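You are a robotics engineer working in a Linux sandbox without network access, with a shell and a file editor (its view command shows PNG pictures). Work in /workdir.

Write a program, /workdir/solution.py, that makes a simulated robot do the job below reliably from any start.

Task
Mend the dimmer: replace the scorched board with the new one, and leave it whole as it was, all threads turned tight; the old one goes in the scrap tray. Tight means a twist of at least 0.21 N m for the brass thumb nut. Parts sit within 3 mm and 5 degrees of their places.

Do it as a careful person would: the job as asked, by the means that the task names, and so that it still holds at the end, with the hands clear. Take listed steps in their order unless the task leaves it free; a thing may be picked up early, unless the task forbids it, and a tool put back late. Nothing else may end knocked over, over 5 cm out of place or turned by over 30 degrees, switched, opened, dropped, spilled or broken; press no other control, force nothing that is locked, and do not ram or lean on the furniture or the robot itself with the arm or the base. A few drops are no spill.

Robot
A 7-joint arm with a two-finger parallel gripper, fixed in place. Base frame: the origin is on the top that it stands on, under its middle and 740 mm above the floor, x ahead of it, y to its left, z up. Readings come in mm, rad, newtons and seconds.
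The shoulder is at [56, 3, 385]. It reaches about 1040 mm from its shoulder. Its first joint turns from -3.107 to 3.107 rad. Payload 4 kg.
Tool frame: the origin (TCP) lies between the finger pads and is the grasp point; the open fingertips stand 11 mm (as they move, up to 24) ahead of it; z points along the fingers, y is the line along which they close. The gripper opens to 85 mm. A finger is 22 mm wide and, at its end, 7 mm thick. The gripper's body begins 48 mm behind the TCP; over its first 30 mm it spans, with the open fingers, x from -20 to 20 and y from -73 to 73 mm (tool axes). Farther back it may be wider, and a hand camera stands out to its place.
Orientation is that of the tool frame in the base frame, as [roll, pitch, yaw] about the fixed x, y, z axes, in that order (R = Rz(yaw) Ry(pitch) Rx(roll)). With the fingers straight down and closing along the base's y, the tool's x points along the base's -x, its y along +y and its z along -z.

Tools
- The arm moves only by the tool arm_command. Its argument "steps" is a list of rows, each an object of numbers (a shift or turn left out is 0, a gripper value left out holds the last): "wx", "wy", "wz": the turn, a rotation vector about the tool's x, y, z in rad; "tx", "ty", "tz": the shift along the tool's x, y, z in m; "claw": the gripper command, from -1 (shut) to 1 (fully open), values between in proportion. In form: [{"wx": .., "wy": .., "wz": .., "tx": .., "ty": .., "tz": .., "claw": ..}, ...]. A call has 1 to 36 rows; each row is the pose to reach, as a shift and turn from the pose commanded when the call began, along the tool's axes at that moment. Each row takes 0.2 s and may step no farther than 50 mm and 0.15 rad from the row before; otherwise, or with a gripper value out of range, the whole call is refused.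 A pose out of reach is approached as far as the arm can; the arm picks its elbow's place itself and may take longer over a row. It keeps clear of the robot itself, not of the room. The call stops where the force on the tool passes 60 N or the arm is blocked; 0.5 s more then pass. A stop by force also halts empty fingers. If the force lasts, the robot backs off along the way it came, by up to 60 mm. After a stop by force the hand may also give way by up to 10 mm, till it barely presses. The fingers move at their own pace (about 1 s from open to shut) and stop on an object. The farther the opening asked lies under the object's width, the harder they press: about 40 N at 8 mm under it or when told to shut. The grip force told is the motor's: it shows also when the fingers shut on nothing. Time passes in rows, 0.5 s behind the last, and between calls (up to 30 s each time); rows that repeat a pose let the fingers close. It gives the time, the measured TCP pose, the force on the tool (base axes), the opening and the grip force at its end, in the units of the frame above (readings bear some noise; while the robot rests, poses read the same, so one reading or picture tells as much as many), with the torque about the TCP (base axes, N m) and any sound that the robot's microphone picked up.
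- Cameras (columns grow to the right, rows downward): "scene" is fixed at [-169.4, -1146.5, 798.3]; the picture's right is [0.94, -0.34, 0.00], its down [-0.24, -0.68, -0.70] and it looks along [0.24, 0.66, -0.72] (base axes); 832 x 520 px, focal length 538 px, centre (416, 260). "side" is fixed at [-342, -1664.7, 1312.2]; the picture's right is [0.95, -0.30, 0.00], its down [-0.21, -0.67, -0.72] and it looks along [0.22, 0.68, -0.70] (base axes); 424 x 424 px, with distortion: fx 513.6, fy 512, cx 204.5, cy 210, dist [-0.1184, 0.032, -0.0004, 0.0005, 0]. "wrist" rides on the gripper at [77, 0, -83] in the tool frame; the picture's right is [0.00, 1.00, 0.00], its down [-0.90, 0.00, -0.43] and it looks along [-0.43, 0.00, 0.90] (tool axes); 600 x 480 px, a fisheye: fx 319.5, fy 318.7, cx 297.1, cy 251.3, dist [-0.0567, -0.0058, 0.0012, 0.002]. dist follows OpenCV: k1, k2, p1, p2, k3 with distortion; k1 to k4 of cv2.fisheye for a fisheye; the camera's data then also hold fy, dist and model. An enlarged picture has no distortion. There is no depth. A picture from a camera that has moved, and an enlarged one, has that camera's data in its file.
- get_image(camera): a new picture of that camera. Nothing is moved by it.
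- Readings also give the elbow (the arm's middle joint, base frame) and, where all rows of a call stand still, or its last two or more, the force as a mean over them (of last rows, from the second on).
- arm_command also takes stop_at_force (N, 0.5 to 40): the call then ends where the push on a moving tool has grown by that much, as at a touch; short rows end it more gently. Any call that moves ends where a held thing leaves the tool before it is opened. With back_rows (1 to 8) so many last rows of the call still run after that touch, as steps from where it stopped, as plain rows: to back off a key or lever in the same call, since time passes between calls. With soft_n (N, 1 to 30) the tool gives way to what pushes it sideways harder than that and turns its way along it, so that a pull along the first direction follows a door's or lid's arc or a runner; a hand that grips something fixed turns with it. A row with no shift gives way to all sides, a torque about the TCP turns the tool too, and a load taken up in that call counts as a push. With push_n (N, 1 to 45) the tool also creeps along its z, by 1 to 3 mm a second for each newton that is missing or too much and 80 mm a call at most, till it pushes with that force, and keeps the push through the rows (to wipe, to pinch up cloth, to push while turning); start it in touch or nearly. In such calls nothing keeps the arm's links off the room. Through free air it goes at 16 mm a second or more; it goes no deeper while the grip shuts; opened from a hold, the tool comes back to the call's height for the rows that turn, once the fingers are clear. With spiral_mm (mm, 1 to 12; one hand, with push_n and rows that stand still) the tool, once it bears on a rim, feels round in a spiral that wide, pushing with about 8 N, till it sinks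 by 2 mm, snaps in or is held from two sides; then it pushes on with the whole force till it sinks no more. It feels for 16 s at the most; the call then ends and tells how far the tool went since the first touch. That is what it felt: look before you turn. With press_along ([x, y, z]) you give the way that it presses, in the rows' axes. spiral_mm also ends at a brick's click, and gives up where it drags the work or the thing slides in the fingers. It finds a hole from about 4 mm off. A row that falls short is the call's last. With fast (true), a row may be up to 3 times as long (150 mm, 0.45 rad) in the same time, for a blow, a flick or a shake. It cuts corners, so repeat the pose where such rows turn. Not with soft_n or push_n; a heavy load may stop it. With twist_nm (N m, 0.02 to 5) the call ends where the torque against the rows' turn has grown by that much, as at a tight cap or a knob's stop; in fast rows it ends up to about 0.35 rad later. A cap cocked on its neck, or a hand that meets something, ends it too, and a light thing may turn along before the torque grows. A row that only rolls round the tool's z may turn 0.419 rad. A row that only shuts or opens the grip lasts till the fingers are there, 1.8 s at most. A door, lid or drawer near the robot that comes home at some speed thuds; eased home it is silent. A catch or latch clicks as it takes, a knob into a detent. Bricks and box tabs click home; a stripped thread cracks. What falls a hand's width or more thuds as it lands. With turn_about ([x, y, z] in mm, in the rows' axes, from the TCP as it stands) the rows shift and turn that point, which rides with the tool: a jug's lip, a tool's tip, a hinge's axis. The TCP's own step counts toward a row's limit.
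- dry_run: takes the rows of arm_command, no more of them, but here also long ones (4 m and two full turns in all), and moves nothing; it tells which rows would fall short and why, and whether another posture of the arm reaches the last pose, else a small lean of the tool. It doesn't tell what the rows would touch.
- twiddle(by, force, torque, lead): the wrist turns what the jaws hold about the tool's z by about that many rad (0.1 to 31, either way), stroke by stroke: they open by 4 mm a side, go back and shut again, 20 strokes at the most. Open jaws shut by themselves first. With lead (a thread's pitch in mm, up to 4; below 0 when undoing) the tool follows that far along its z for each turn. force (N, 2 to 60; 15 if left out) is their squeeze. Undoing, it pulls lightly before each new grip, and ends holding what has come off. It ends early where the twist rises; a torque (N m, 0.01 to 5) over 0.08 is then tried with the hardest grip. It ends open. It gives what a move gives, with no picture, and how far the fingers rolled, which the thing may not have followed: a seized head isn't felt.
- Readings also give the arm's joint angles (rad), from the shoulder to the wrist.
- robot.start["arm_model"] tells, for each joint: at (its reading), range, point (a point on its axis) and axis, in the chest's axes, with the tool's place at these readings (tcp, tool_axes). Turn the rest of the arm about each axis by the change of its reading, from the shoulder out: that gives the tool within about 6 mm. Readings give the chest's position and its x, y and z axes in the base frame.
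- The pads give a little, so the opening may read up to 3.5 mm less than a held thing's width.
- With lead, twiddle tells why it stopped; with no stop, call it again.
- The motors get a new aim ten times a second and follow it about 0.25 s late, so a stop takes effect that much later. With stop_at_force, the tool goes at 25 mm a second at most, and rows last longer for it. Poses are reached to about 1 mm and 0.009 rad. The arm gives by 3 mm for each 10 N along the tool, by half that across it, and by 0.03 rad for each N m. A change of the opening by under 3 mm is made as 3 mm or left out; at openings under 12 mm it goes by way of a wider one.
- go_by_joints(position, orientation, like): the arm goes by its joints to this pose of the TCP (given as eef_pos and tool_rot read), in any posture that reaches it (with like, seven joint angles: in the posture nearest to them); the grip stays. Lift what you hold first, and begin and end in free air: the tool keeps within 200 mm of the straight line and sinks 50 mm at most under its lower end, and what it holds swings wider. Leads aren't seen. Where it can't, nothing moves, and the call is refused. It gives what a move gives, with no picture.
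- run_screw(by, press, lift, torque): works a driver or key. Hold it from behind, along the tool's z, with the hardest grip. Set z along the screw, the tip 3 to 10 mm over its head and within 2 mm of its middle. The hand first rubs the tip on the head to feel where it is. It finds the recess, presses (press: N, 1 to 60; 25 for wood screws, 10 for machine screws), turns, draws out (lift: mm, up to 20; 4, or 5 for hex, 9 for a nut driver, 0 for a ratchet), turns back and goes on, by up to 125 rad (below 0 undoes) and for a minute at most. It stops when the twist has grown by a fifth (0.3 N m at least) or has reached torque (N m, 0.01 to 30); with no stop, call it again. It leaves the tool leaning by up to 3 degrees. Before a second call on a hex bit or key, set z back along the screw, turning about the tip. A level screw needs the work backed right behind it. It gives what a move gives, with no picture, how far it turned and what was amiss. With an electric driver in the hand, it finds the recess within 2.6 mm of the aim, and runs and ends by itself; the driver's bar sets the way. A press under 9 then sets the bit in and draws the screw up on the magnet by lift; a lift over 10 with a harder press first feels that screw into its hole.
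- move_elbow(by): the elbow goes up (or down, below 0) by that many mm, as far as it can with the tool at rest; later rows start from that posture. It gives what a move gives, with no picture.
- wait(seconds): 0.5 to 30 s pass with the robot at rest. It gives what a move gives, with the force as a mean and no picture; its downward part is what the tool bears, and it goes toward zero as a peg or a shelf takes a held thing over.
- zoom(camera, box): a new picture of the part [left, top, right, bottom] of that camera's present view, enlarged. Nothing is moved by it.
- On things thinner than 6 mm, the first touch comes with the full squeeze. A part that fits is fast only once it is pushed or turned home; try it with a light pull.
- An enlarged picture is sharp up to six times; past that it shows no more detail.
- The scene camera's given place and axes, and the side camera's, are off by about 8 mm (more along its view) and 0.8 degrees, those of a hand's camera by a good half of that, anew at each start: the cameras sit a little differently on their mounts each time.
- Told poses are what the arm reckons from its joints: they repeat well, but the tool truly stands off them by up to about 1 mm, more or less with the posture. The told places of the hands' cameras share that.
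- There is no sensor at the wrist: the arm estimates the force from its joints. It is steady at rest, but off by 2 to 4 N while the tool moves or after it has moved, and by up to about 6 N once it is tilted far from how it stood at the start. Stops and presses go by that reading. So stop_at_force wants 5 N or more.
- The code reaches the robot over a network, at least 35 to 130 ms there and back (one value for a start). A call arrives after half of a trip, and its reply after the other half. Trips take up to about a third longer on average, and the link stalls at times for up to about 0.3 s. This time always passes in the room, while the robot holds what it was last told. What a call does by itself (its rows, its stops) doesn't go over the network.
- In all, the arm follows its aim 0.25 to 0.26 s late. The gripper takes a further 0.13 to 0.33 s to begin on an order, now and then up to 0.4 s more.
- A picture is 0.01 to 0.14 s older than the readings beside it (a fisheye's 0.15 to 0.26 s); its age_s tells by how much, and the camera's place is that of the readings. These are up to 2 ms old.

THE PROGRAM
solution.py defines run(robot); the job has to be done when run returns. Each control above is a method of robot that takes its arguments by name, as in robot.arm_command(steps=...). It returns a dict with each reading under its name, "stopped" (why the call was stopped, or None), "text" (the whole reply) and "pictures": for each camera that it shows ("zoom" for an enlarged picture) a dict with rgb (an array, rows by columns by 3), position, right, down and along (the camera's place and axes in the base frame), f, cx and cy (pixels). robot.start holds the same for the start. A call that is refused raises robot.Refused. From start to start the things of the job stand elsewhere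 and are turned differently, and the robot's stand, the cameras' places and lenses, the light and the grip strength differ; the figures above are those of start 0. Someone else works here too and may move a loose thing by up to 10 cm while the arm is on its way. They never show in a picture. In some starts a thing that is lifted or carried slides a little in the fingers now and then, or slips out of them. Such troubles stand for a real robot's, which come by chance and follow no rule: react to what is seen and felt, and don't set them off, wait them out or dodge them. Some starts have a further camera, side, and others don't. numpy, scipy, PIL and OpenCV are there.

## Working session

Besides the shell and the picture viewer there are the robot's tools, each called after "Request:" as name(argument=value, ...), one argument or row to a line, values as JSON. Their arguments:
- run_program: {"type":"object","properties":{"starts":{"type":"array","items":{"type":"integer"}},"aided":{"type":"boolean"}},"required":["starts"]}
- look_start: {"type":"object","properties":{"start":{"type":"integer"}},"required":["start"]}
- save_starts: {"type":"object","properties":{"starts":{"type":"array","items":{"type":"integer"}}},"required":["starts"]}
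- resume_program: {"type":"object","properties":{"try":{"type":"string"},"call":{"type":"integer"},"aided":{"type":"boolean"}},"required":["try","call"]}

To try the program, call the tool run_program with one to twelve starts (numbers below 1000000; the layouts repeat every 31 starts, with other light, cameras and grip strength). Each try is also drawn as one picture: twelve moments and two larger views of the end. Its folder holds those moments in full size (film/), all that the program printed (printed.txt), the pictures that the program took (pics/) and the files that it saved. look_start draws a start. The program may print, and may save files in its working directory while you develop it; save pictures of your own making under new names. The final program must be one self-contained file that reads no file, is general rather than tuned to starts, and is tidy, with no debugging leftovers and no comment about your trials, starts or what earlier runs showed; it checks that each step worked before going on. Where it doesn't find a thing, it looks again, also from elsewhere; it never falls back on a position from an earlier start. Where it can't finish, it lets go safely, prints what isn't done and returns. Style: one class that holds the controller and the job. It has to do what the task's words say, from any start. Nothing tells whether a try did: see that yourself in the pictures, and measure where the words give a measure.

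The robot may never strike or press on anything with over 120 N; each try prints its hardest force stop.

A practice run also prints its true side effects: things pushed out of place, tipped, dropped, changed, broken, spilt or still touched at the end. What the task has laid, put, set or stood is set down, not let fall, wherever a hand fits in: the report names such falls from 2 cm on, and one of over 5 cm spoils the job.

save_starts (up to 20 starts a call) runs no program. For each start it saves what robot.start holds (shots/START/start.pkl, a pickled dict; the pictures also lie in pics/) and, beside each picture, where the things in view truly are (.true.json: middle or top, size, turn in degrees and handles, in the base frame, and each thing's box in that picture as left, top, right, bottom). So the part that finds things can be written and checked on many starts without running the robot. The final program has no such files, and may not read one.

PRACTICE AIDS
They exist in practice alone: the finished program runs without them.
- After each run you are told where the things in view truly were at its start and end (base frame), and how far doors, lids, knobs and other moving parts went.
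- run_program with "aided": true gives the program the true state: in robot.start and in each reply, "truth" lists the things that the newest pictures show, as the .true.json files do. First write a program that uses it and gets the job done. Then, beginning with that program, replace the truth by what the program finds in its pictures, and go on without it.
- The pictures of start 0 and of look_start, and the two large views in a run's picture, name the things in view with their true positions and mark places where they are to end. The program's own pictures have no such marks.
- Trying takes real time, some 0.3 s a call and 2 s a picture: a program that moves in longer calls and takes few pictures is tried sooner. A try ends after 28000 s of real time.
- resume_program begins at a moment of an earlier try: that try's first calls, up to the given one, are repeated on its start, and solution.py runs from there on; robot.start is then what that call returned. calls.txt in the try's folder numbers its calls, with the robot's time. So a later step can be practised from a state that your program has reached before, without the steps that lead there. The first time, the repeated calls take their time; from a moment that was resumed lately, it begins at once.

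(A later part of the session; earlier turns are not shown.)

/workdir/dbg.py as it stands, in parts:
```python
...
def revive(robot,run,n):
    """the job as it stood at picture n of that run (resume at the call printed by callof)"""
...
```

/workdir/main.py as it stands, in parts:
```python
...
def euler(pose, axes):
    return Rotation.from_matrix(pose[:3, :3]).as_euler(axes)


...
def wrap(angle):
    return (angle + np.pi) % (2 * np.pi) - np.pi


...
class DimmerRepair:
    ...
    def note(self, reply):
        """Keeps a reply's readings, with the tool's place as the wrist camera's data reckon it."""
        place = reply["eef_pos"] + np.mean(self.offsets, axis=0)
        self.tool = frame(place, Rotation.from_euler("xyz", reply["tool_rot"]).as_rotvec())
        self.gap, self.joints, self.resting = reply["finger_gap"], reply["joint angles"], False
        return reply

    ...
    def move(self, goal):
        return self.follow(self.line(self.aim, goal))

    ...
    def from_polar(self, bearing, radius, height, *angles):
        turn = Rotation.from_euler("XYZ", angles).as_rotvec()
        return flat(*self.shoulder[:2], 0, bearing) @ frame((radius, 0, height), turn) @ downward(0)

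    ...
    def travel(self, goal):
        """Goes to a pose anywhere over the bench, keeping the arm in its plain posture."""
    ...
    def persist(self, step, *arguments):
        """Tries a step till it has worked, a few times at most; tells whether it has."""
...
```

```bash
cd /workdir && grep -v -E "fit p|miss" runs/050_start123/log.txt | sed -E 's/F \[[^]]*\] gap//; s/out of reach, approached as far as the arm can//; s/\{.position.*\} t/ t/' | cut -c1-210 | head -16; tail -1 runs/050_start123/calls.txt
```

```text
[  67] set_down bench
[  67] planned first nut kind True cost 3.9 tilt 0 -> 0
[  70]   #1 arm_com 20  t 1458.6 [350.4, 96.6, 158.4]  0.0 27.2 q [-0.59  0.99 -0.8   1.88  0.17  0.99  1.34] 
[  71]   #2 arm_com 13  t 1461.8 [271.7, 197.4, 78.3]  0.0 27.1 q [-0.33  1.15 -0.83  2.14  0.57  0.51  1.64] 
[  71] !! set_down raised the first nut is not between the fingers
[  71] back_off
[  72]   #3 arm_com 1  t 1463.3 [271.7, 197.4, 78.4]  50.3 0.1 q [-0.33  1.15 -0.83  2.14  0.57  0.51  1.63] 
[  74]   #4 arm_com 8 {'stop_at_force': 25} t 1465.5 [271.0, 197.3, 118.4]  50.3 0.1 q [-0.38  1.07 -0.93  2.15  0.5   0.59  1.63] 
[  74] locate first nut
[  75]   #5 move_el 0 {'by': 120} t 1468.6 [271.5, 197.8, 118.4]  50.3 0.1 q [ 0.04  0.81 -0.28  2.17 -0.51  0.6   2.66] [': row 1']
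[  77]   #6 arm_com 20  t 1473.2 [274.2, 191.9, 244.3]  50.3 0.0 q [ 0.72  0.25  0.24  2.23 -0.36  0.78  0.11] 
[  78]   #7 arm_com 11  t 1476.0 [276.4, 188.9, 176.1]  50.3 0.1 q [ 1.    0.4   0.37  2.35 -0.33  0.44 -1.16] 
[  81]   #10 arm_com 18  t 1481.4 [282.6, 253.9, 241.8]  50.3 0.0 q [ 0.93  0.31  0.1   2.11 -0.03  0.73  0.29] 
[  84]   #13 arm_com 8  t 1484.8 [256.6, 232.7, 176.3]  50.3 0.2 q [0.87 0.41 0.   2.28 0.02 0.45 0.78] 
[ 110]   #16 arm_com 20  t 1507.4 [349.6, 132.1, 256.9]  50.3 0.0 q [ 0.85  0.25  0.52  2.15 -0.18  0.77 -0.81] 
[ 111]   #17 arm_com 13  t 1510.5 [420.3, 57.5, 176.7]  50.3 0.0 q [ 0.67  0.57  0.71  2.12 -0.62  0.66 -1.52] 
504 1580.5 s zoom
```

```bash
cd /workdir && cat > solution.py <<'E'
import sys; sys.path.insert(0,'/workdir')
import dbg, glob, pickle, numpy as np, main as M
def run(robot):
    j=dbg.revive(robot,'050_start123',len(glob.glob('/workdir/runs/050_start123/p*.pkl')))
    home=j.from_polar(0.1,470,330,0,0,0)
    for roll,tx,ty,r,z in ((0.3,0.9,0,400,200),(-0.3,-0.9,0.3,450,200),(1.5,0,0.8,400,260),(-2.4,0.5,-0.6,560,220),(0.1,0,0,330,260),(2.2,-0.6,0.6,380,240)):
        try:
            st=j.from_polar(-0.3,470,450,0,0,roll); j.travel(st)
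            q=list(j.joints); s=np.sign(tx or 1)
            like=[q[0],q[1],0.4*s,q[3],2.8*s,-q[5],M.wrap(q[6]+np.pi)]
            j.note(j.robot.go_by_joints(position=st[:3,3].tolist(),orientation=M.euler(st,'xyz').tolist(),like=like)); j.aim=j.tool
            j.move(j.from_polar(-0.4,r,z,tx,ty,roll)); q0=np.round(j.joints,2); n=j.robot.n
            ok=j.persist(j.travel,home)
            print(q0,'->',ok,np.round(j.joints,1)[4:],j.robot.n-n)
        except (robot.Refused,RuntimeError) as e: print('set-up',e)
E
```

```text
(no output)
```

Request:
resume_program(
  try="050_start123",
  call=504,
  aided=true,
)

```text
start 123: the program ran to its end; ended at 1773 s after 42 calls; force stops 1, the hardest at 60 N; side effects: none; picture: runs/051_start123/film.png
truly, at the start (base frame, mm): dimmer chassis middle [452.0, 8.0, 57.0], turned 11.0 degrees; new board middle [243.0, 21.0, 24.0], turned 66.0 degrees; vented cover middle [452.0, 8.0, 72.0], turned 11.0 degrees; brass thumb nut middle [360.0, -11.0, 103.0], turned 11.0 degrees; brass thumb nut middle [544.0, 26.0, 103.0], turned 11.0 degrees; scrap top [720.0, 42.0, 4.0], turned -20.0 degrees
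truly, at the end (base frame, mm): dimmer chassis middle [452.0, 8.0, 57.0], turned 11.0 degrees; new board middle [243.0, 21.0, 24.0], turned 66.0 degrees; vented cover middle [452.0, 8.0, 72.0], turned 11.0 degrees; brass thumb nut middle [430.0, 81.0, 8.0], turned 81.0 degrees; brass thumb nut middle [544.0, 26.0, 103.0], turned 11.0 degrees; scrap top [720.0, 42.0, 4.0], turned -20.0 degrees
Trouble: it found no way there; nothing moved.
[-0.75  0.85  0.3   1.8   2.2  -1.37 -1.6 ] -> True [-0.   1.2  0. ] 6
set-up it found no way there; nothing moved
Trouble: it found no way there; nothing moved.
[-0.26  0.97  0.33  1.12  2.97 -1.88 -1.47] -> True [-0.   1.2  0. ] 6
[-0.48  0.66  0.34  2.    1.5  -0.78  2.32] -> True [-0.1  1.2  0.1] 5
Trouble: it found no way there; nothing moved.
[ 0.48  0.42  1.16  2.13  2.65 -0.89 -2.47] -> True [-0.   1.2  0. ] 5
set-up it found no way there; nothing moved
```

```bash
cd /workdir; ls runs | tail -5; cat runs/051_start123/log.txt | head -150
```

```text
047_start131
048_start123
049_start123
050_start123
051_start123
[  53]   #1 arm_com 20  t 1580.8 [468.0, -65.2, 449.8] F [0.6, 0.6, 0.5] gap 49.3 0.1 q [-0.27  0.25 -0.14  1.43  0.03  1.47  0.5 ] ['stops so far: 1, the hardest at 60 N']
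          miss [-0.6 -1.1 -0.3  6.6  1.  -2.7]
[  54]   #2 arm_com 4  t 1582.2 [508.0, -139.1, 449.8] F [0.2, 1.2, 0.6] gap 49.3 0.1 q [-0.33  0.38 -0.04  1.25  0.01  1.52  0.29] ['stops so far: 1, the hardest at 60 N']
          miss [-0.5 -0.9 -0.3  0.6 -2.   0. ]
[  58]   #3 go_by_j 0 {'position': [509.1081498890348, -138.7944971308296, 449.99999999999994], 'orientation': [3.141592653589793, 0.0, 0.0], 'like': [-0.328, 0.379, np.float64(0.4), 1.246, np.float64(2.8), -1.517, -2.848592653589793]} t 1594.0 [508.9, -138.7, 450.2] F [0.4, 0.0, 0.5] gap 49.3 0.0 q [-0.05  0.39  0.4   1.25  2.99 -1.53 -2.71] ['stops so far: 1, the hardest at 60 N']
[  59]   #4 arm_com 7  t 1596.1 [427.7, -154.8, 199.8] F [-1.4, 0.4, 1.3] gap 49.3 0.1 q [-0.75  0.85  0.3   1.8   2.2  -1.37 -1.59] ['stops so far: 1, the hardest at 60 N']
          miss [-0.2  0.3 -0.3 -1.  -4.3 -5. ]
[  61]   #5 arm_com 19  t 1600.5 [492.5, -182.4, 450.6] F [-0.9, 0.0, 0.6] gap 49.3 0.1 q [-0.27  0.38  0.2   1.25  3.07 -1.52 -1.51] ['stops so far: 1, the hardest at 60 N']
          miss [ 0.1 -0.1  0.5 -1.2  2.2 -3.8]
[  61] rearrange
[  61] REFUSED go_by_joints it found no way there; nothing moved
[  61] back_off
[  61]   #7 arm_com 1  t 1601.3 [492.5, -182.0, 450.1] F [-0.4, -0.2, -0.2] gap 49.3 0.0 q [-0.27  0.38  0.2   1.25  3.07 -1.52 -1.51] ['stops so far: 1, the hardest at 60 N']
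          miss [ 0.1  0.3 -0.   0.6  1.5 -4.8]
[  62]   #8 arm_com 3  t 1602.5 [492.5, -182.1, 450.2] F [-0.3, -0.2, -0.2] gap 49.3 0.1 q [-0.27  0.38  0.2   1.25  3.07 -1.52 -1.51] ['stops so far: 1, the hardest at 60 N']
          miss [ 0.1  0.2  0.1  0.6  1.5 -4.8]
[  62] rearrange
[  67]   #9 go_by_j 0 {'position': [492.9986671813562, -182.9266208850657, 450.0], 'orientation': [3.141592653589793, 0.0, 1.1707963267948962], 'like': [np.float64(-0.39999999999999974), 0.379, 0, 1.248, 0, 1.524, np.float64(1.570796326794896)]} t 1615.7 [492.8, -182.7, 449.9] F [1.0, 1.6, 0.6] gap 49.3 0.0 q [-0.41  0.38 -0.01  1.24  0.    1.52  1.57] ['stops so far: 1, the hardest at 60 N']
[  68]   #10 arm_com 13  t 1618.9 [527.4, 47.5, 329.4] F [0.9, -0.2, 0.8] gap 49.3 0.1 q [ 0.14  0.45  0.07  1.54 -0.03  1.16  0.03] ['stops so far: 1, the hardest at 60 N']
          miss [ 0.3 -0.1 -0.7 -0.4 -0.  -2. ]
[  69]   #11 arm_com 10  t 1621.5 [508.4, -138.3, 449.9] F [2.1, -0.3, 0.3] gap 49.3 0.0 q [-0.12  0.38  0.28  1.25 -0.1   1.52 -0.21] ['stops so far: 1, the hardest at 60 N']
          miss [-0.1 -0.1 -0.2 -1.4 -2.7  1. ]
[  69] REFUSED go_by_joints it found no way there; nothing moved
[  71]   #13 arm_com 16  t 1625.4 [508.5, -138.5, 449.6] F [0.4, 0.9, 0.2] gap 49.3 0.1 q [-0.35  0.38 -0.07  1.25  0.03  1.51  1.48] ['stops so far: 1, the hardest at 60 N']
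          miss [-0.  -0.3 -0.5 -1.7 -4.3  4. ]
[  76]   #14 go_by_j 0 {'position': [509.1081498890348, -138.7944971308296, 449.99999999999994], 'orientation': [-3.1415926535897927, 0.0, 1.1999999999999997], 'like': [-0.349, 0.377, np.float64(0.4), 1.248, np.float64(2.8), -1.511, -1.659592653589793]} t 1638.8 [509.7, -138.6, 450.0] F [0.4, -0.1, 0.3] gap 49.3 0.2 q [-0.07  0.39  0.36  1.25  3.01 -1.53 -1.52] ['stops so far: 1, the hardest at 60 N']
[  77]   #15 arm_com 6  t 1640.6 [426.5, -154.8, 259.8] F [1.0, -0.2, 0.7] gap 49.3 0.1 q [-0.26  0.97  0.33  1.12  2.97 -1.88 -1.47] ['stops so far: 1, the hardest at 60 N']
          miss [-1.4  0.3 -0.3  6.5 -2.2 -2.5]
[  77]   #16 arm_com 13  t 1642.1 [426.4, -154.7, 340.4] F [-1.3, -2.1, -1.0] gap 49.3 0.0 q [-0.32  0.87  0.19  1.03  3.06 -2.05 -1.54] ['out of reach, approached as far as the arm can: row 3 (row 3: joint 5, 6 at its end (1 is at the shoulder); short by 34.0 mm and 0.0 rad)', 'stops so far: 1, the hardest at 60 N']
          miss [ -66.    27.6 -109.7  290.4  741.9  -65.6]
[  79]   #17 arm_com 14 {'stop_at_force': 20} t 1647.9 [493.3, -181.7, 450.0] F [1.0, 1.2, -0.2] gap 49.3 0.1 q [-0.16  0.39  0.38  1.25  3.   -1.53 -1.46] ['stops so far: 1, the hardest at 60 N']
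          miss [ 0.9  0.6 -0.1  0.3  5.9 -3.8]
[  79] rearrange
[  80] REFUSED go_by_joints it found no way there; nothing moved
[  80] back_off
[  81]   #19 arm_com 3  t 1649.1 [493.2, -181.8, 450.3] F [1.2, 0.9, 0.6] gap 49.3 0.0 q [-0.16  0.39  0.38  1.25  3.   -1.54 -1.46] ['stops so far: 1, the hardest at 60 N']
          miss [ 0.8  0.5  0.2  0.3  5.9 -4.8]
[  81] rearrange
[  89]   #20 go_by_j 0 {'position': [492.9986671813562, -182.92662088506566, 450.0], 'orientation': [3.141592653589793, 0.0, 1.1707963267948962], 'like': [np.float64(-0.3999999999999997), 0.389, 0, 1.246, 0, 1.536, np.float64(1.570796326794896)]} t 1670.8 [493.1, -182.7, 450.0] F [0.9, -1.0, 0.3] gap 49.3 0.0 q [-0.41  0.38 -0.    1.24  0.    1.52  1.57] ['stops so far: 1, the hardest at 60 N']
[  90]   #21 arm_com 13  t 1674.0 [527.7, 47.8, 329.8] F [0.3, 0.6, -1.1] gap 49.3 0.1 q [ 0.15  0.45  0.07  1.53 -0.03  1.17  0.03] ['stops so far: 1, the hardest at 60 N']
          miss [ 0.6  0.2 -0.3 -1.9  2.8 -2. ]
[  93]   #22 arm_com 20  t 1678.7 [512.7, -96.0, 449.7] F [1.3, 0.0, -2.0] gap 49.3 0.1 q [ 0.13  0.38  0.54  1.29 -0.2   1.52 -1.68] ['stops so far: 1, the hardest at 60 N']
          miss [-0.1 -0.5 -0.4  2.8 -3.3 -2.4]
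[  94]   #23 arm_com 6  t 1680.4 [508.0, -139.0, 450.3] F [0.0, 2.0, -0.2] gap 49.3 0.1 q [ 0.12  0.41  0.69  1.27 -0.26  1.54 -2.17] ['stops so far: 1, the hardest at 60 N']
          miss [-0.5 -0.8  0.2 -0.2 -3.4 -4. ]
[ 102]   #24 go_by_j 0 {'position': [509.1081498890348, -138.7944971308296, 449.99999999999994], 'orientation': [-3.141592653589793, 0.0, -2.7], 'like': [0.122, 0.412, np.float64(0.4), 1.269, np.float64(2.8), -1.543, 0.9665926535897933]} t 1697.3 [509.3, -139.0, 449.6] F [1.0, 0.7, -0.4] gap 49.3 0.0 q [ 0.04  0.4   0.55  1.25  2.93 -1.54  0.92] ['stops so far: 1, the hardest at 60 N']
[ 103]   #25 arm_com 6  t 1699.6 [576.2, -218.4, 221.4] F [-0.3, 0.9, 1.5] gap 49.3 0.2 q [-0.47  0.66  0.34  2.    1.5  -0.78  2.32] ['stops so far: 1, the hardest at 60 N']
          miss [ 0.9 -1.   1.3 -4.1  0.7  9.3]
[ 107]   #26 arm_com 20  t 1704.2 [542.2, -41.1, 329.8] F [1.4, 0.9, -0.3] gap 49.3 0.1 q [ 0.41  0.45  0.9   1.75  2.46 -1.05 -1.06] ['stops so far: 1, the hardest at 60 N']
          miss [-1.  -0.5 -0.3 -6.7  0.9  6.6]
[ 108]   #27 arm_com 11  t 1706.9 [525.8, 47.3, 330.0] F [0.8, 0.4, 0.7] gap 49.3 0.1 q [ 0.83  0.71  1.29  1.57  2.45 -1.39 -2.51] ['stops so far: 1, the hardest at 60 N']
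          miss [-1.3 -0.3 -0.1 -3.3 -3.4  7. ]
[ 111]   #28 arm_com 17  t 1710.9 [525.4, 47.5, 449.7] F [0.8, 1.2, -2.2] gap 49.3 0.0 q [ 0.67  0.47  0.96  1.28  2.77 -1.58 -1.24] ['stops so far: 1, the hardest at 60 N']
          miss [-1.7 -0.1 -0.4 -1.8 -1.8  5.2]
[ 111] rearrange
[ 117]   #29 go_by_j 0 {'position': [527.7519576806721, 47.021705824009224, 450.0], 'orientation': [3.141592653589793, -2.220446049250313e-16, 1.6707963267948962], 'like': [np.float64(0.09999999999999998), 0.468, 0, 1.278, 0, 1.58, np.float64(1.5707963267948961)]} t 1727.6 [527.9, 47.2, 449.9] F [-1.0, 0.4, 0.0] gap 49.3 0.1 q [ 0.07  0.38 -0.05  1.24  0.02  1.52  1.55] ['stops so far: 1, the hardest at 60 N']
[ 119]   #30 arm_com 17  t 1731.6 [526.5, 47.7, 330.0] F [1.4, 0.3, -1.2] gap 49.3 0.2 q [ 0.26  0.45  0.24  1.54 -0.12  1.17  0.11] ['stops so far: 1, the hardest at 60 N']
          miss [-0.6  0.1 -0.1  3.4  2.4  1. ]
[ 121]   #31 arm_com 9  t 1734.0 [508.5, -138.9, 449.1] F [0.6, 1.1, 0.6] gap 49.3 0.0 q [-0.05  0.39  0.41  1.26 -0.16  1.53  0.24] ['stops so far: 1, the hardest at 60 N']
          miss [-0.  -0.7 -1.   4.5 -0.9 -3. ]
[ 126]   #32 go_by_j 0 {'position': [509.1081498890348, -138.7944971308296, 449.99999999999994], 'orientation': [3.141592653589793, 0.0, -0.20000000000000018], 'like': [-0.047, 0.387, np.float64(0.4), 1.257, np.float64(2.8), -1.529, -2.9055926535897934]} t 1747.6 [509.2, -138.7, 449.8] F [1.6, 1.6, -1.4] gap 49.3 0.0 q [ 0.02  0.4   0.53  1.25  2.94 -1.54 -2.87] ['stops so far: 1, the hardest at 60 N']
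[ 127]   #33 arm_com 6  t 1749.5 [363.3, -128.1, 260.2] F [0.6, 0.2, -0.6] gap 49.3 0.1 q [ 0.48  0.41  1.16  2.13  2.65 -0.89 -2.47] ['stops so far: 1, the hardest at 60 N']
          miss [-0.1 -0.3  0.1 -6.8 -3.1  2. ]
[ 129]   #34 arm_com 18  t 1753.7 [492.2, -181.6, 449.9] F [1.2, 0.2, -0.6] gap 49.3 0.1 q [ 0.23  0.51  1.09  1.27  2.7  -1.61 -1.19] ['stops so far: 1, the hardest at 60 N']
          miss [-0.2  0.7 -0.2 -7.1  3.7 -6.8]
[ 129] rearrange
[ 129] REFUSED go_by_joints it found no way there; nothing moved
[ 129] back_off
[ 130]   #36 arm_com 3  t 1755.0 [492.0, -181.6, 450.1] F [1.2, 0.2, -0.6] gap 49.3 0.1 q [ 0.23  0.51  1.09  1.27  2.7  -1.61 -1.2 ] ['stops so far: 1, the hardest at 60 N']
          miss [-0.4  0.7 -0.  -8.9  2.1 -8.8]
[ 130] rearrange
[ 134]   #37 go_by_j 0 {'position': [492.9986671813561, -182.9266208850657, 450.0], 'orientation': [3.141592653589793, 0.0, 1.1707963267948962], 'like': [np.float64(-0.39999999999999986), 0.508, 0, 1.272, 0, 1.606, np.float64(1.570796326794896)]} t 1765.9 [493.6, -182.9, 449.9] F [-0.3, 1.0, 0.1] gap 49.3 0.0 q [-0.41  0.38 -0.01  1.24  0.01  1.51  1.57] ['stops so far: 1, the hardest at 60 N']
[ 135]   #38 arm_com 13  t 1769.1 [527.4, 48.1, 331.6] F [1.9, 1.2, -0.8] gap 49.3 0.0 q [ 0.13  0.45  0.06  1.53 -0.04  1.17  0.03] ['stops so far: 1, the hardest at 60 N']
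          miss [ 0.3  0.5  1.5  8.1  5.8 -4. ]
[ 137]   #39 arm_com 18  t 1773.3 [507.6, -138.0, 450.5] F [1.1, 1.6, -0.1] gap 49.3 0.1 q [-0.43  0.39 -0.2   1.24  0.07  1.52  2.14] ['stops so far: 1, the hardest at 60 N']
          miss [-0.9  0.2  0.4  7.8 -1.2 -6. ]
[ 138] REFUSED go_by_joints it found no way there; nothing moved
```

```bash
cd /workdir; cat solution.py; grep -n "def unflip" -A60 main.py; grep -n "def plain_roll" -A30 main.py
```

```text
import sys; sys.path.insert(0,'/workdir')
import dbg, glob, pickle, numpy as np, main as M
def run(robot):
    j=dbg.revive(robot,'050_start123',len(glob.glob('/workdir/runs/050_start123/p*.pkl')))
    home=j.from_polar(0.1,470,330,0,0,0)
    for roll,tx,ty,r,z in ((0.3,0.9,0,400,200),(-0.3,-0.9,0.3,450,200),(1.5,0,0.8,400,260),(-2.4,0.5,-0.6,560,220),(0.1,0,0,330,260),(2.2,-0.6,0.6,380,240)):
        try:
            st=j.from_polar(-0.3,470,450,0,0,roll); j.travel(st)
            q=list(j.joints); s=np.sign(tx or 1)
            like=[q[0],q[1],0.4*s,q[3],2.8*s,-q[5],M.wrap(q[6]+np.pi)]
            j.note(j.robot.go_by_joints(position=st[:3,3].tolist(),orientation=M.euler(st,'xyz').tolist(),like=like)); j.aim=j.tool
            j.move(j.from_polar(-0.4,r,z,tx,ty,roll)); q0=np.round(j.joints,2); n=j.robot.n
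            ok=j.persist(j.travel,home)
            print(q0,'->',ok,np.round(j.joints,1)[4:],j.robot.n-n)
        except (robot.Refused,RuntimeError) as e: print('set-up',e)
812:    def unflip(self):
813-        """Turns a flipped wrist back, high up and at a roll that suits both postures."""
814-        roll = np.copysign(np.pi / 2, self.plain_roll())
815-        station = self.from_polar(self.polar(self.aim)[0], 470, 450, 0, 0, roll)
816-        if self.follow(self.route(station)):
817-            self.creep(station, 20, 10)
818-        self.rearrange()
819-
820-    def rearrange(self):
821-        """Brings the arm into its plain posture, with the elbow away from the stand's mast."""
822-        bearing, *_, roll = self.polar(self.aim)
823-        away = 0.6 if bearing > 0.9 else 0
824-        like = [bearing - away, self.joints[1], -away, self.joints[3], 0, abs(self.joints[5]), roll]
825-        position, orientation = self.aim[:3, 3].tolist(), euler(self.aim, "xyz").tolist()
826-        self.note(self.robot.go_by_joints(position=position, orientation=orientation, like=like))
827-        self.aim = self.tool
828-
829-    def travel(self, goal):
830-        """Goes to a pose anywhere over the bench, keeping the arm in its plain posture."""
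831-        for attempt in range(4):
832-            if self.wrist_is_flipped():
833-                self.unflip()
834-            elif abs(np.sin(self.joints[1]) * np.sin(self.joints[2])) > 0.45:
835-                self.note(self.robot.move_elbow(by=120))
836-            stopped = self.follow(self.route(goal))
837-            self.check_grip()
838-            if not stopped and (attempt or not self.wrist_is_flipped()):
839-                return
840-            if stopped and "body" in stopped:
841-                self.rearrange()
842-            elif stopped and not self.wrist_is_flipped():
843-                break
844-        raise RuntimeError(f"the arm was stopped on its way ({stopped})")
845-
846-    # ------------------------------------------------------------------------ room and reach
847-
848-    def bodies(self, names):
849-        return [(self.at[name], body) for name in names for body in SHAPES[name]]
850-
851-    def standing(self, *apart_from):
852-        """The names of the parts that stand on the bench or on the chassis."""
853-        return [name for name in self.at if name != self.held and name not in apart_from]
854-
855-    def heights(self, *apart_from, shrink=0):
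856-        """A map of how high things stand on the bench. It errs on the large side for the things
857-        that were only mapped; shrink takes some of that off."""
858-        bodies = self.bodies(self.standing(*apart_from)) + [(flat(), body) for body in STAND]
859-        return stamp(-widened(-self.ground, shrink), bodies, 2)
860-
861-    def load_points(self):
862-        """Points on the hand and on what it holds, in the tool frame."""
863-        points = hand_skin(round(self.gap))
864-        return np.r_[points, carry(self.hold, skin(SHAPES[self.held]))] if self.held else points
865-
866-    @staticmethod
867-    def headroom(pose, points, heights):
868-        placed = carry(pose, points)
869-        return (placed[:, 2] - heights[cells(placed)]).min()
870-
871-    def reachable(self, pose):
872-        """The tool pose, shifted toward or away from the shoulder if the wrist cannot get there."""
808:    def plain_roll(self):
809-        """The last joint's angle as it is, or as it would be if the wrist were not flipped."""
810-        return wrap(self.joints[6] + np.pi * self.wrist_is_flipped())
811-
812-    def unflip(self):
813-        """Turns a flipped wrist back, high up and at a roll that suits both postures."""
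814-        roll = np.copysign(np.pi / 2, self.plain_roll())
815-        station = self.from_polar(self.polar(self.aim)[0], 470, 450, 0, 0, roll)
816-        if self.follow(self.route(station)):
817-            self.creep(station, 20, 10)
818-        self.rearrange()
819-
820-    def rearrange(self):
821-        """Brings the arm into its plain posture, with the elbow away from the stand's mast."""
822-        bearing, *_, roll = self.polar(self.aim)
823-        away = 0.6 if bearing > 0.9 else 0
824-        like = [bearing - away, self.joints[1], -away, self.joints[3], 0, abs(self.joints[5]), roll]
825-        position, orientation = self.aim[:3, 3].tolist(), euler(self.aim, "xyz").tolist()
826-        self.note(self.robot.go_by_joints(position=position, orientation=orientation, like=like))
827-        self.aim = self.tool
828-
829-    def travel(self, goal):
830-        """Goes to a pose anywhere over the bench, keeping the arm in its plain posture."""
831-        for attempt in range(4):
832-            if self.wrist_is_flipped():
833-                self.unflip()
834-            elif abs(np.sin(self.joints[1]) * np.sin(self.joints[2])) > 0.45:
835-                self.note(self.robot.move_elbow(by=120))
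836-            stopped = self.follow(self.route(goal))
837-            self.check_grip()
838-            if not stopped and (attempt or not self.wrist_is_flipped()):
```

```bash
cd /workdir; for d in 047_start123 048_start123 049_start123 050_start123; do echo == $d; grep -n "stops so far" runs/$d/log.txt | head -2 | cut -c1-330; done; grep -l "stops so far" runs/04[5-7]_*/log.txt | head -20; grep -n "def wrist_is_flipped" -A6 main.py; grep -n "def persist" -A25 main.py;  grep -n "def back_off" -A25 main.py
```

```text
== 047_start123
== 048_start123
== 049_start123
== 050_start123
805:    def wrist_is_flipped(self):
806-        return abs(self.joints[4]) > 1.9
807-
808-    def plain_roll(self):
809-        """The last joint's angle as it is, or as it would be if the wrist were not flipped."""
810-        return wrap(self.joints[6] + np.pi * self.wrist_is_flipped())
811-
1673:    def persist(self, step, *arguments):
1674-        """Tries a step till it has worked, a few times at most; tells whether it has."""
1675-        for _ in range(8):
1676-            try:
1677-                step(*arguments)
1678-                return True
1679-            except (RuntimeError, self.robot.Refused) as trouble:
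1680-                print(f"Trouble: {trouble}.")
1681-                self.back_off()
1682-        return False
1683-
1684-    def run(self):
1685-        steps = [("find the parts", self.survey), ("plan where parts can wait", self.reserve),
1686-                 *[(f"take the {name} out", self.take_off, name)
1687-                   for name in (*NUTS, "cover", "bar", "old board")],
1688-                 *[(f"put the {name} in", self.put_on, name)
1689-                   for name in ("new board", "bar", "cover", *NUTS)]]
1690-        while steps and self.persist(*steps[0][1:]):
1691-            steps.pop(0)
1692-        self.persist(self.empty_hand)
1693-        self.back_off()
1694-        left = "; ".join(step[0] for step in steps)
1695-        print(f"Not done: {left}." if left else "The dimmer is mended.")
1696-
1697-
1698-def run(robot):
1664:    def back_off(self):
1665-        """Frees the hand from whatever it is at, without letting go of a part that it carries."""
1666-        with suppress(RuntimeError, self.robot.Refused):
1667-            self.check_grip()
1668-        if not self.held:
1669-            self.jaws(max(self.opening, 50))
1670-        if self.aim[2, 3] < 300:
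1671-            self.creep(self.reachable(raised(self.aim, 40)), 25, 5)
1672-
1673-    def persist(self, step, *arguments):
1674-        """Tries a step till it has worked, a few times at most; tells whether it has."""
1675-        for _ in range(8):
1676-            try:
1677-                step(*arguments)
1678-                return True
1679-            except (RuntimeError, self.robot.Refused) as trouble:
1680-                print(f"Trouble: {trouble}.")
1681-                self.back_off()
1682-        return False
1683-
1684-    def run(self):
1685-        steps = [("find the parts", self.survey), ("plan where parts can wait", self.reserve),
1686-                 *[(f"take the {name} out", self.take_off, name)
1687-                   for name in (*NUTS, "cover", "bar", "old board")],
1688-                 *[(f"put the {name} in", self.put_on, name)
1689-                   for name in ("new board", "bar", "cover", *NUTS)]]
```

```bash
cd /workdir; ls runs/050_start123 runs/051_start123 | head -40; tail -30 runs/050_start123/log.txt | cut -c1-260; cat runs/050_start123/printed.txt | tail; tail -5 runs/050_start123/calls.txt; head -3 runs/051_start123/calls.txt;  grep -n -i "force" runs/050_start123/log.txt | grep -v stop_at_force | head
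```

```text
runs/050_start123:
calls.txt
film
film.png
fits.pkl
log.txt
p001.pkl
p002.pkl
p003.pkl
p004.pkl
p005.pkl
p006.pkl
p007.pkl
p008.pkl
p009.pkl
p010.pkl
pics
printed.txt
solution.py
state.pkl

runs/051_start123:
calls.txt
film
film.png
log.txt
pics
printed.txt
solution.py
          miss [ 0.   0.4 -1.3  2.8 -3.   1.3]
[ 161]   #31 arm_com 6 {'stop_at_force': 10} t 1558.3 [431.2, 80.8, 25.8] F [2.2, -0.4, -0.4] gap 50.3 0.1 q [ 0.14  0.91 -0.1   2.08  0.47  0.17  1.13] 
          miss [ 0.1 -0.1 -0.8  1.3 -5.4  1.3]
[ 162]   #32 arm_com 1  t 1559.0 [431.0, 80.9, 26.0] F [2.3, -0.4, -0.5] gap 50.3 0.0 q [ 0.14  0.91 -0.1   2.08  0.47  0.17  1.13] 
          miss [-0.1  0.  -0.6  1.3 -5.4  1.3]
[ 162]   #33 arm_com 1  t 1560.4 [431.1, 80.9, 26.1] F [1.7, 0.5, 0.6] gap 29.2 37.3 q [ 0.14  0.91 -0.1   2.08  0.47  0.17  1.13] 
          miss [ 0.   0.  -0.5  1.3 -5.4  1.3]
[ 164]  fit p008 nut HELD q 0.91 n 49 [431.96  79.87  -0.25 -76.72] change [ 0.78  0.03 -0.32 -0.   -0.56  0.  ]
[ 164]  fit p008 nut HELD q 0.91 n 49 [431.96  79.88  -0.24 -76.72] change [ 0.78  0.03 -0.31 -0.   -0.55  0.  ]
[ 164] set_down bench
[ 168]   #36 arm_com 20  t 1566.4 [314.6, 178.1, 239.4] F [1.6, 0.0, -1.2] gap 29.2 37.5 q [ 0.26  0.3  -0.44  2.17  0.2   0.7   0.83] 
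          miss [-1.5 -0.3 -0.7 -3.5 -5.9  0.6]
[ 170]   #37 arm_com 14  t 1569.7 [259.7, 225.3, 80.2] F [2.4, 2.0, 1.3] gap 29.2 37.7 q [ 0.8   0.72 -0.06  2.35  0.5   0.08  0.23] 
          miss [-0.7 -0.3 -0.9  2.  -5.6  3.2]
[ 172]  fit p009 nut HELD q 0.94 n 49 [260.57 224.17  53.24 -89.84] change [ 1.05  0.04 -0.55  0.01 -0.82  0.  ]
[ 172]  fit p009 nut HELD q 0.94 n 49 [260.57 224.17  53.24 -89.84] change [ 1.05  0.04 -0.56  0.01 -0.82  0.  ]
[ 174]   #40 arm_com 11 {'stop_at_force': 9} t 1573.7 [260.2, 225.6, 29.1] F [1.4, -0.5, 0.0] gap 29.2 37.9 q [ 0.89  0.88  0.06  2.34  0.49 -0.09  0.23] 
          miss [-0.2 -0.2 -1.2 -2.6 -5.8  3.2]
[ 174]   #41 arm_com 1  t 1574.5 [260.2, 225.5, 29.4] F [1.4, -0.4, 0.0] gap 29.2 38.0 q [ 0.89  0.88  0.06  2.34  0.49 -0.09  0.23] 
          miss [-0.2 -0.3 -0.9 -2.6 -5.8  3.2]
[ 175]   #42 arm_com 1  t 1575.2 [260.3, 225.6, 29.3] F [1.0, 0.8, 0.8] gap 29.2 37.5 q [ 0.87  0.88  0.05  2.34  0.5  -0.09  0.24] 
          miss [-0.1 -0.2 -1.   2.3  1.4  2.2]
[ 176]   #43 arm_com 8 {'stop_at_force': 5} t 1577.1 [260.6, 226.3, 26.3] F [2.2, 0.7, -0.5] gap 29.2 37.6 q [ 0.87  0.89  0.05  2.33  0.5  -0.1   0.24] ["stopped in row 6: the force on the tool changed by as much as was asked; the commanded pose now lies on t
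          miss [0.2 0.5 4.9 2.3 1.4 3.2]
[ 176] lowered first nut 0 True gap -0.0 [261. 225.   0. -90.]
[ 176]   #44 arm_com 1  t 1578.4 [260.7, 226.3, 26.2] F [2.3, 0.2, -0.6] gap 49.3 0.1 q [ 0.87  0.89  0.05  2.33  0.5  -0.1   0.24] 
          miss [ 0.1  0.  -0.1 -0.   0.  -0. ]
[ 177]   #45 arm_com 2  t 1579.4 [260.2, 225.6, 81.5] F [1.0, -0.9, -1.1] gap 49.3 0.1 q [ 0.78  0.71 -0.07  2.35  0.5   0.09  0.24] 
          miss [-0.5 -0.7  0.2  0.  -1.  -0. ]
[ 179]  fit p010 nut  q 0.95 n 74 [261.63 225.15  -0.2  -90.  ] change [-0.15  0.63 -0.2   0.   -0.   -0.  ]
Trouble: the first nut is not between the fingers.
True 47
500 1577.1 s arm_command
501 1578.4 s arm_command
502 1579.4 s arm_command
503 1580.4 s wait
504 1580.5 s zoom
1 0.1 s get_image
2 5.2 s arm_command
3 7.1 s arm_command
```

```bash
cd /workdir; head -8 runs/050_start123/log.txt | cut -c1-260; grep -c . runs/051_start123/calls.txt; sed -n '495,515p' runs/051_start123/calls.txt; grep -v "arm_command$" runs/051_start123/calls.txt | awk '{print $4,$5,$6,$7}' | sort | uniq -c; cat dbg.py | head -80
```

```text
[  67] set_down bench
[  67] planned first nut kind True cost 3.9 tilt 0 -> 0
[  70]   #1 arm_com 20  t 1458.6 [350.4, 96.6, 158.4] F [1.1, -1.0, -1.3] gap 0.0 27.2 q [-0.59  0.99 -0.8   1.88  0.17  0.99  1.34] 
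          miss [-0.9 -0.2 -0.6 -0.  -1.5  2. ]
[  71]   #2 arm_com 13  t 1461.8 [271.7, 197.4, 78.3] F [0.1, -0.3, -1.0] gap 0.0 27.1 q [-0.33  1.15 -0.83  2.14  0.57  0.51  1.64] 
          miss [-0.6 -0.2 -1.1  2.3 -1.9  2.5]
[  71] !! set_down raised the first nut is not between the fingers
[  71] back_off
541
495 1566.9 s wait
496 1567.0 s zoom
497 1568.2 s arm_command
498 1569.0 s arm_command
499 1569.7 s arm_command
500 1571.1 s arm_command
501 1572.8 s arm_command
502 1573.8 s arm_command
503 1574.8 s wait
504 1574.8 s zoom
505 1574.9 s get_image
506 1576.0 s wait
507 1580.8 s arm_command
508 1582.2 s arm_command
509 1594.0 s go_by_joints
510 1596.1 s arm_command
511 1600.5 s arm_command
512 1601.3 s arm_command
513 1602.5 s arm_command
514 1615.7 s go_by_joints
515 1618.9 s arm_command
     51 get_image   
      8 go_by_joints   
     13 move_elbow   
    117 wait   
     67 zoom   
"""development wrapper: logs every call and saves pictures with their context"""
import time,pickle,traceback,sys,os,builtins
import numpy as np, cv2
import main as M
np.set_printoptions(suppress=True,linewidth=220,precision=2)
T0=time.time(); LOG=None; JOB=None; N=[0]; TRUTH={}
def log(*a): print('[%4.0f]'%(time.time()-T0),*a,file=LOG,flush=True)
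def xyy(T): return np.r_[T[:3,3],np.degrees(M.heading(T))]
def tilt(T): return np.degrees(np.arccos(min(1,abs(T[2,2]))))
class Spy:
    def __init__(s,r): s.r=r; s.start=r.start; s.Refused=r.Refused; s.n=0; s.truth=r.start.get('truth'); s.t=0
    def __getattr__(s,k):
        f=getattr(s.r,k)
        def g(**kw):
            s.n+=1
            try: r=f(**kw)
            except s.Refused as e: log('REFUSED',k,e); raise
            if r.get('truth'): s.truth=r['truth']
            s.t=r.get('time',s.t)
            if k in('get_image','zoom'): s.pic=list(r['pictures'].values())[0]; s.pic_truth=r.get('truth')
            elif k=='dry_run': log('  #%d dry'%s.n,r['text'][:200].replace('\n',' | '))
            elif k!='wait':
                ex=[x[:150] for x in r['text'].split('\n') if not x.startswith(("joints allow",'time','eef_pos','tool_rot','force:','torque:','finger_gap','grip_force','joint angles','elbow','chest','mean force'))]
                log('  #%d %s'%(s.n,k[:7]),len(kw.get('steps',[])),{a:b for a,b in kw.items() if a!='steps'} or '','t',r['time'],r['eef_pos'],'F',r['force'],'gap',r['finger_gap'],r['grip_force'],'q',np.array(r['joint angles']),ex or '')
            return r
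        return g
def traced(cls,names):
    for n in names:
        if not hasattr(cls,n): continue
        def mk(n,f):
            def g(self,*a,**k):
                log(n,*[xyy(x) if isinstance(x,np.ndarray) and x.shape==(4,4) else x for x in a if isinstance(x,(str,int,float,np.ndarray))])
                try: return f(self,*a,**k)
                except RuntimeError as e: log('!!',n,'raised',e); raise
            return g
        setattr(cls,n,mk(n,getattr(cls,n)))
def install(robot):
    global LOG,JOB
    LOG=open('log.txt','w'); spy=Spy(robot); C=M.DimmerRepair
    traced(C,'survey calibrate reserve locate pick set_down unscrew tighten take_stance put_on take_off back_off rearrange'.split())
    pic=C.picture
    def picture(self,points=None):
        v=pic(self,points); N[0]+=1; v.id=N[0]
        p=dict(spy.pic); p['rgb']=cv2.imencode('.jpg',p['rgb'],[cv2.IMWRITE_JPEG_QUALITY,97,cv2.IMWRITE_JPEG_SAMPLING_FACTOR,cv2.IMWRITE_JPEG_SAMPLING_FACTOR_444])[1]
        pickle.dump(dict(pic=p,tool=v.tool,gap=self.gap,mount=self.mount,at=dict(self.at),held=self.held,hold=self.hold,mounted=set(self.mounted),truth=spy.pic_truth,call=spy.n,more={k:v for k,v in vars(self).items() if k in('grasp','opening','aim','spots','bias','fallen')}),open('p%03d.pkl'%v.id,'wb'))
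        return v
    C.picture=picture
    fit,search=M.fit,M.search
    def fit2(views,bodies,pose,doubt,reach=6,others=(),pivot=None):
        view=views[-1]; t=time.time(); r=fit(views,bodies,pose,doubt,reach,others,pivot)
        name=next((k for k,b in M.SHAPES.items() if b is bodies),'?'); name={'first nut':'nut','old board':'board'}.get(name,name)
        c=M.change_between(pose,r.pose)
        log(' fit p%03d'%view.id,name,'HELD' if pivot is not None else '','q %.2f n %d'%(r.quality,len(getattr(r,'edges',[]))),xyy(r.pose),'change',np.r_[c[:3],np.degrees(c[3:])])
        with open('fits.pkl','ab') as f: pickle.dump(dict(id=view.id,name=name,pose=r.pose,prior=pose,doubt=doubt,reach=reach,others=list(others),pivot=pivot,q=r.quality,bodies=bodies),f)
        return r
    def search2(views,bodies,near,span,*a,**k):
        t=time.time(); p,s=search(views,bodies,near,span,*a,**k); log(' search',[getattr(v,'id',0) for v in views],len(bodies),span,'score %.2f'%s,xyy(p),'was',xyy(near),'%.1fs'%(time.time()-t)); return p,s
    M.fit,M.search=fit2,search2
    pl=C.plan
    def plan2(self,name,site):
        r=pl(self,name,site)
        if r[0].kind: log('planned',name,'kind',r[0].kind,'cost %.1f tilt %.0f -> %.0f'%(r[0].cost,np.degrees(M.tilt(self.at[name])),np.degrees(M.tilt(r[2]))))
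        return r
    C.plan=plan2
    low=C.lower
    def low2(self,goal,entry):
        n=self.held; r=low(self,goal,entry); log('lowered',n,entry,r,'gap %.1f'%((self.tool@self.hold)[2,3]-goal[2,3]),xyy(goal)); return r
    C.lower=low2
    send=C.send
    def send2(self,changes,**o):
        aim=M.nudged(self.aim,changes[-1]); r=send(self,changes,**o); c=M.change_between(aim,self.tool)
        print('          miss',np.r_[aim[:3,:3]@c[:3],1000*aim[:3,:3]@c[3:]].round(1),file=LOG); return r
    C.send=send2
    return spy
def state(job,name='state'):
    pickle.dump({k:v for k,v in vars(job).items() if k not in('robot','lens','views')},open(name+'.pkl','wb'))
def revive(robot,run,n):
    """the job as it stood at picture n of that run (resume at the call printed by callof)"""
    spy=install(robot); j=M.DimmerRepair.__new__(M.DimmerRepair)
    vars(j).update(pickle.load(open('/workdir/runs/%s/state.pkl'%run,'rb')))
```

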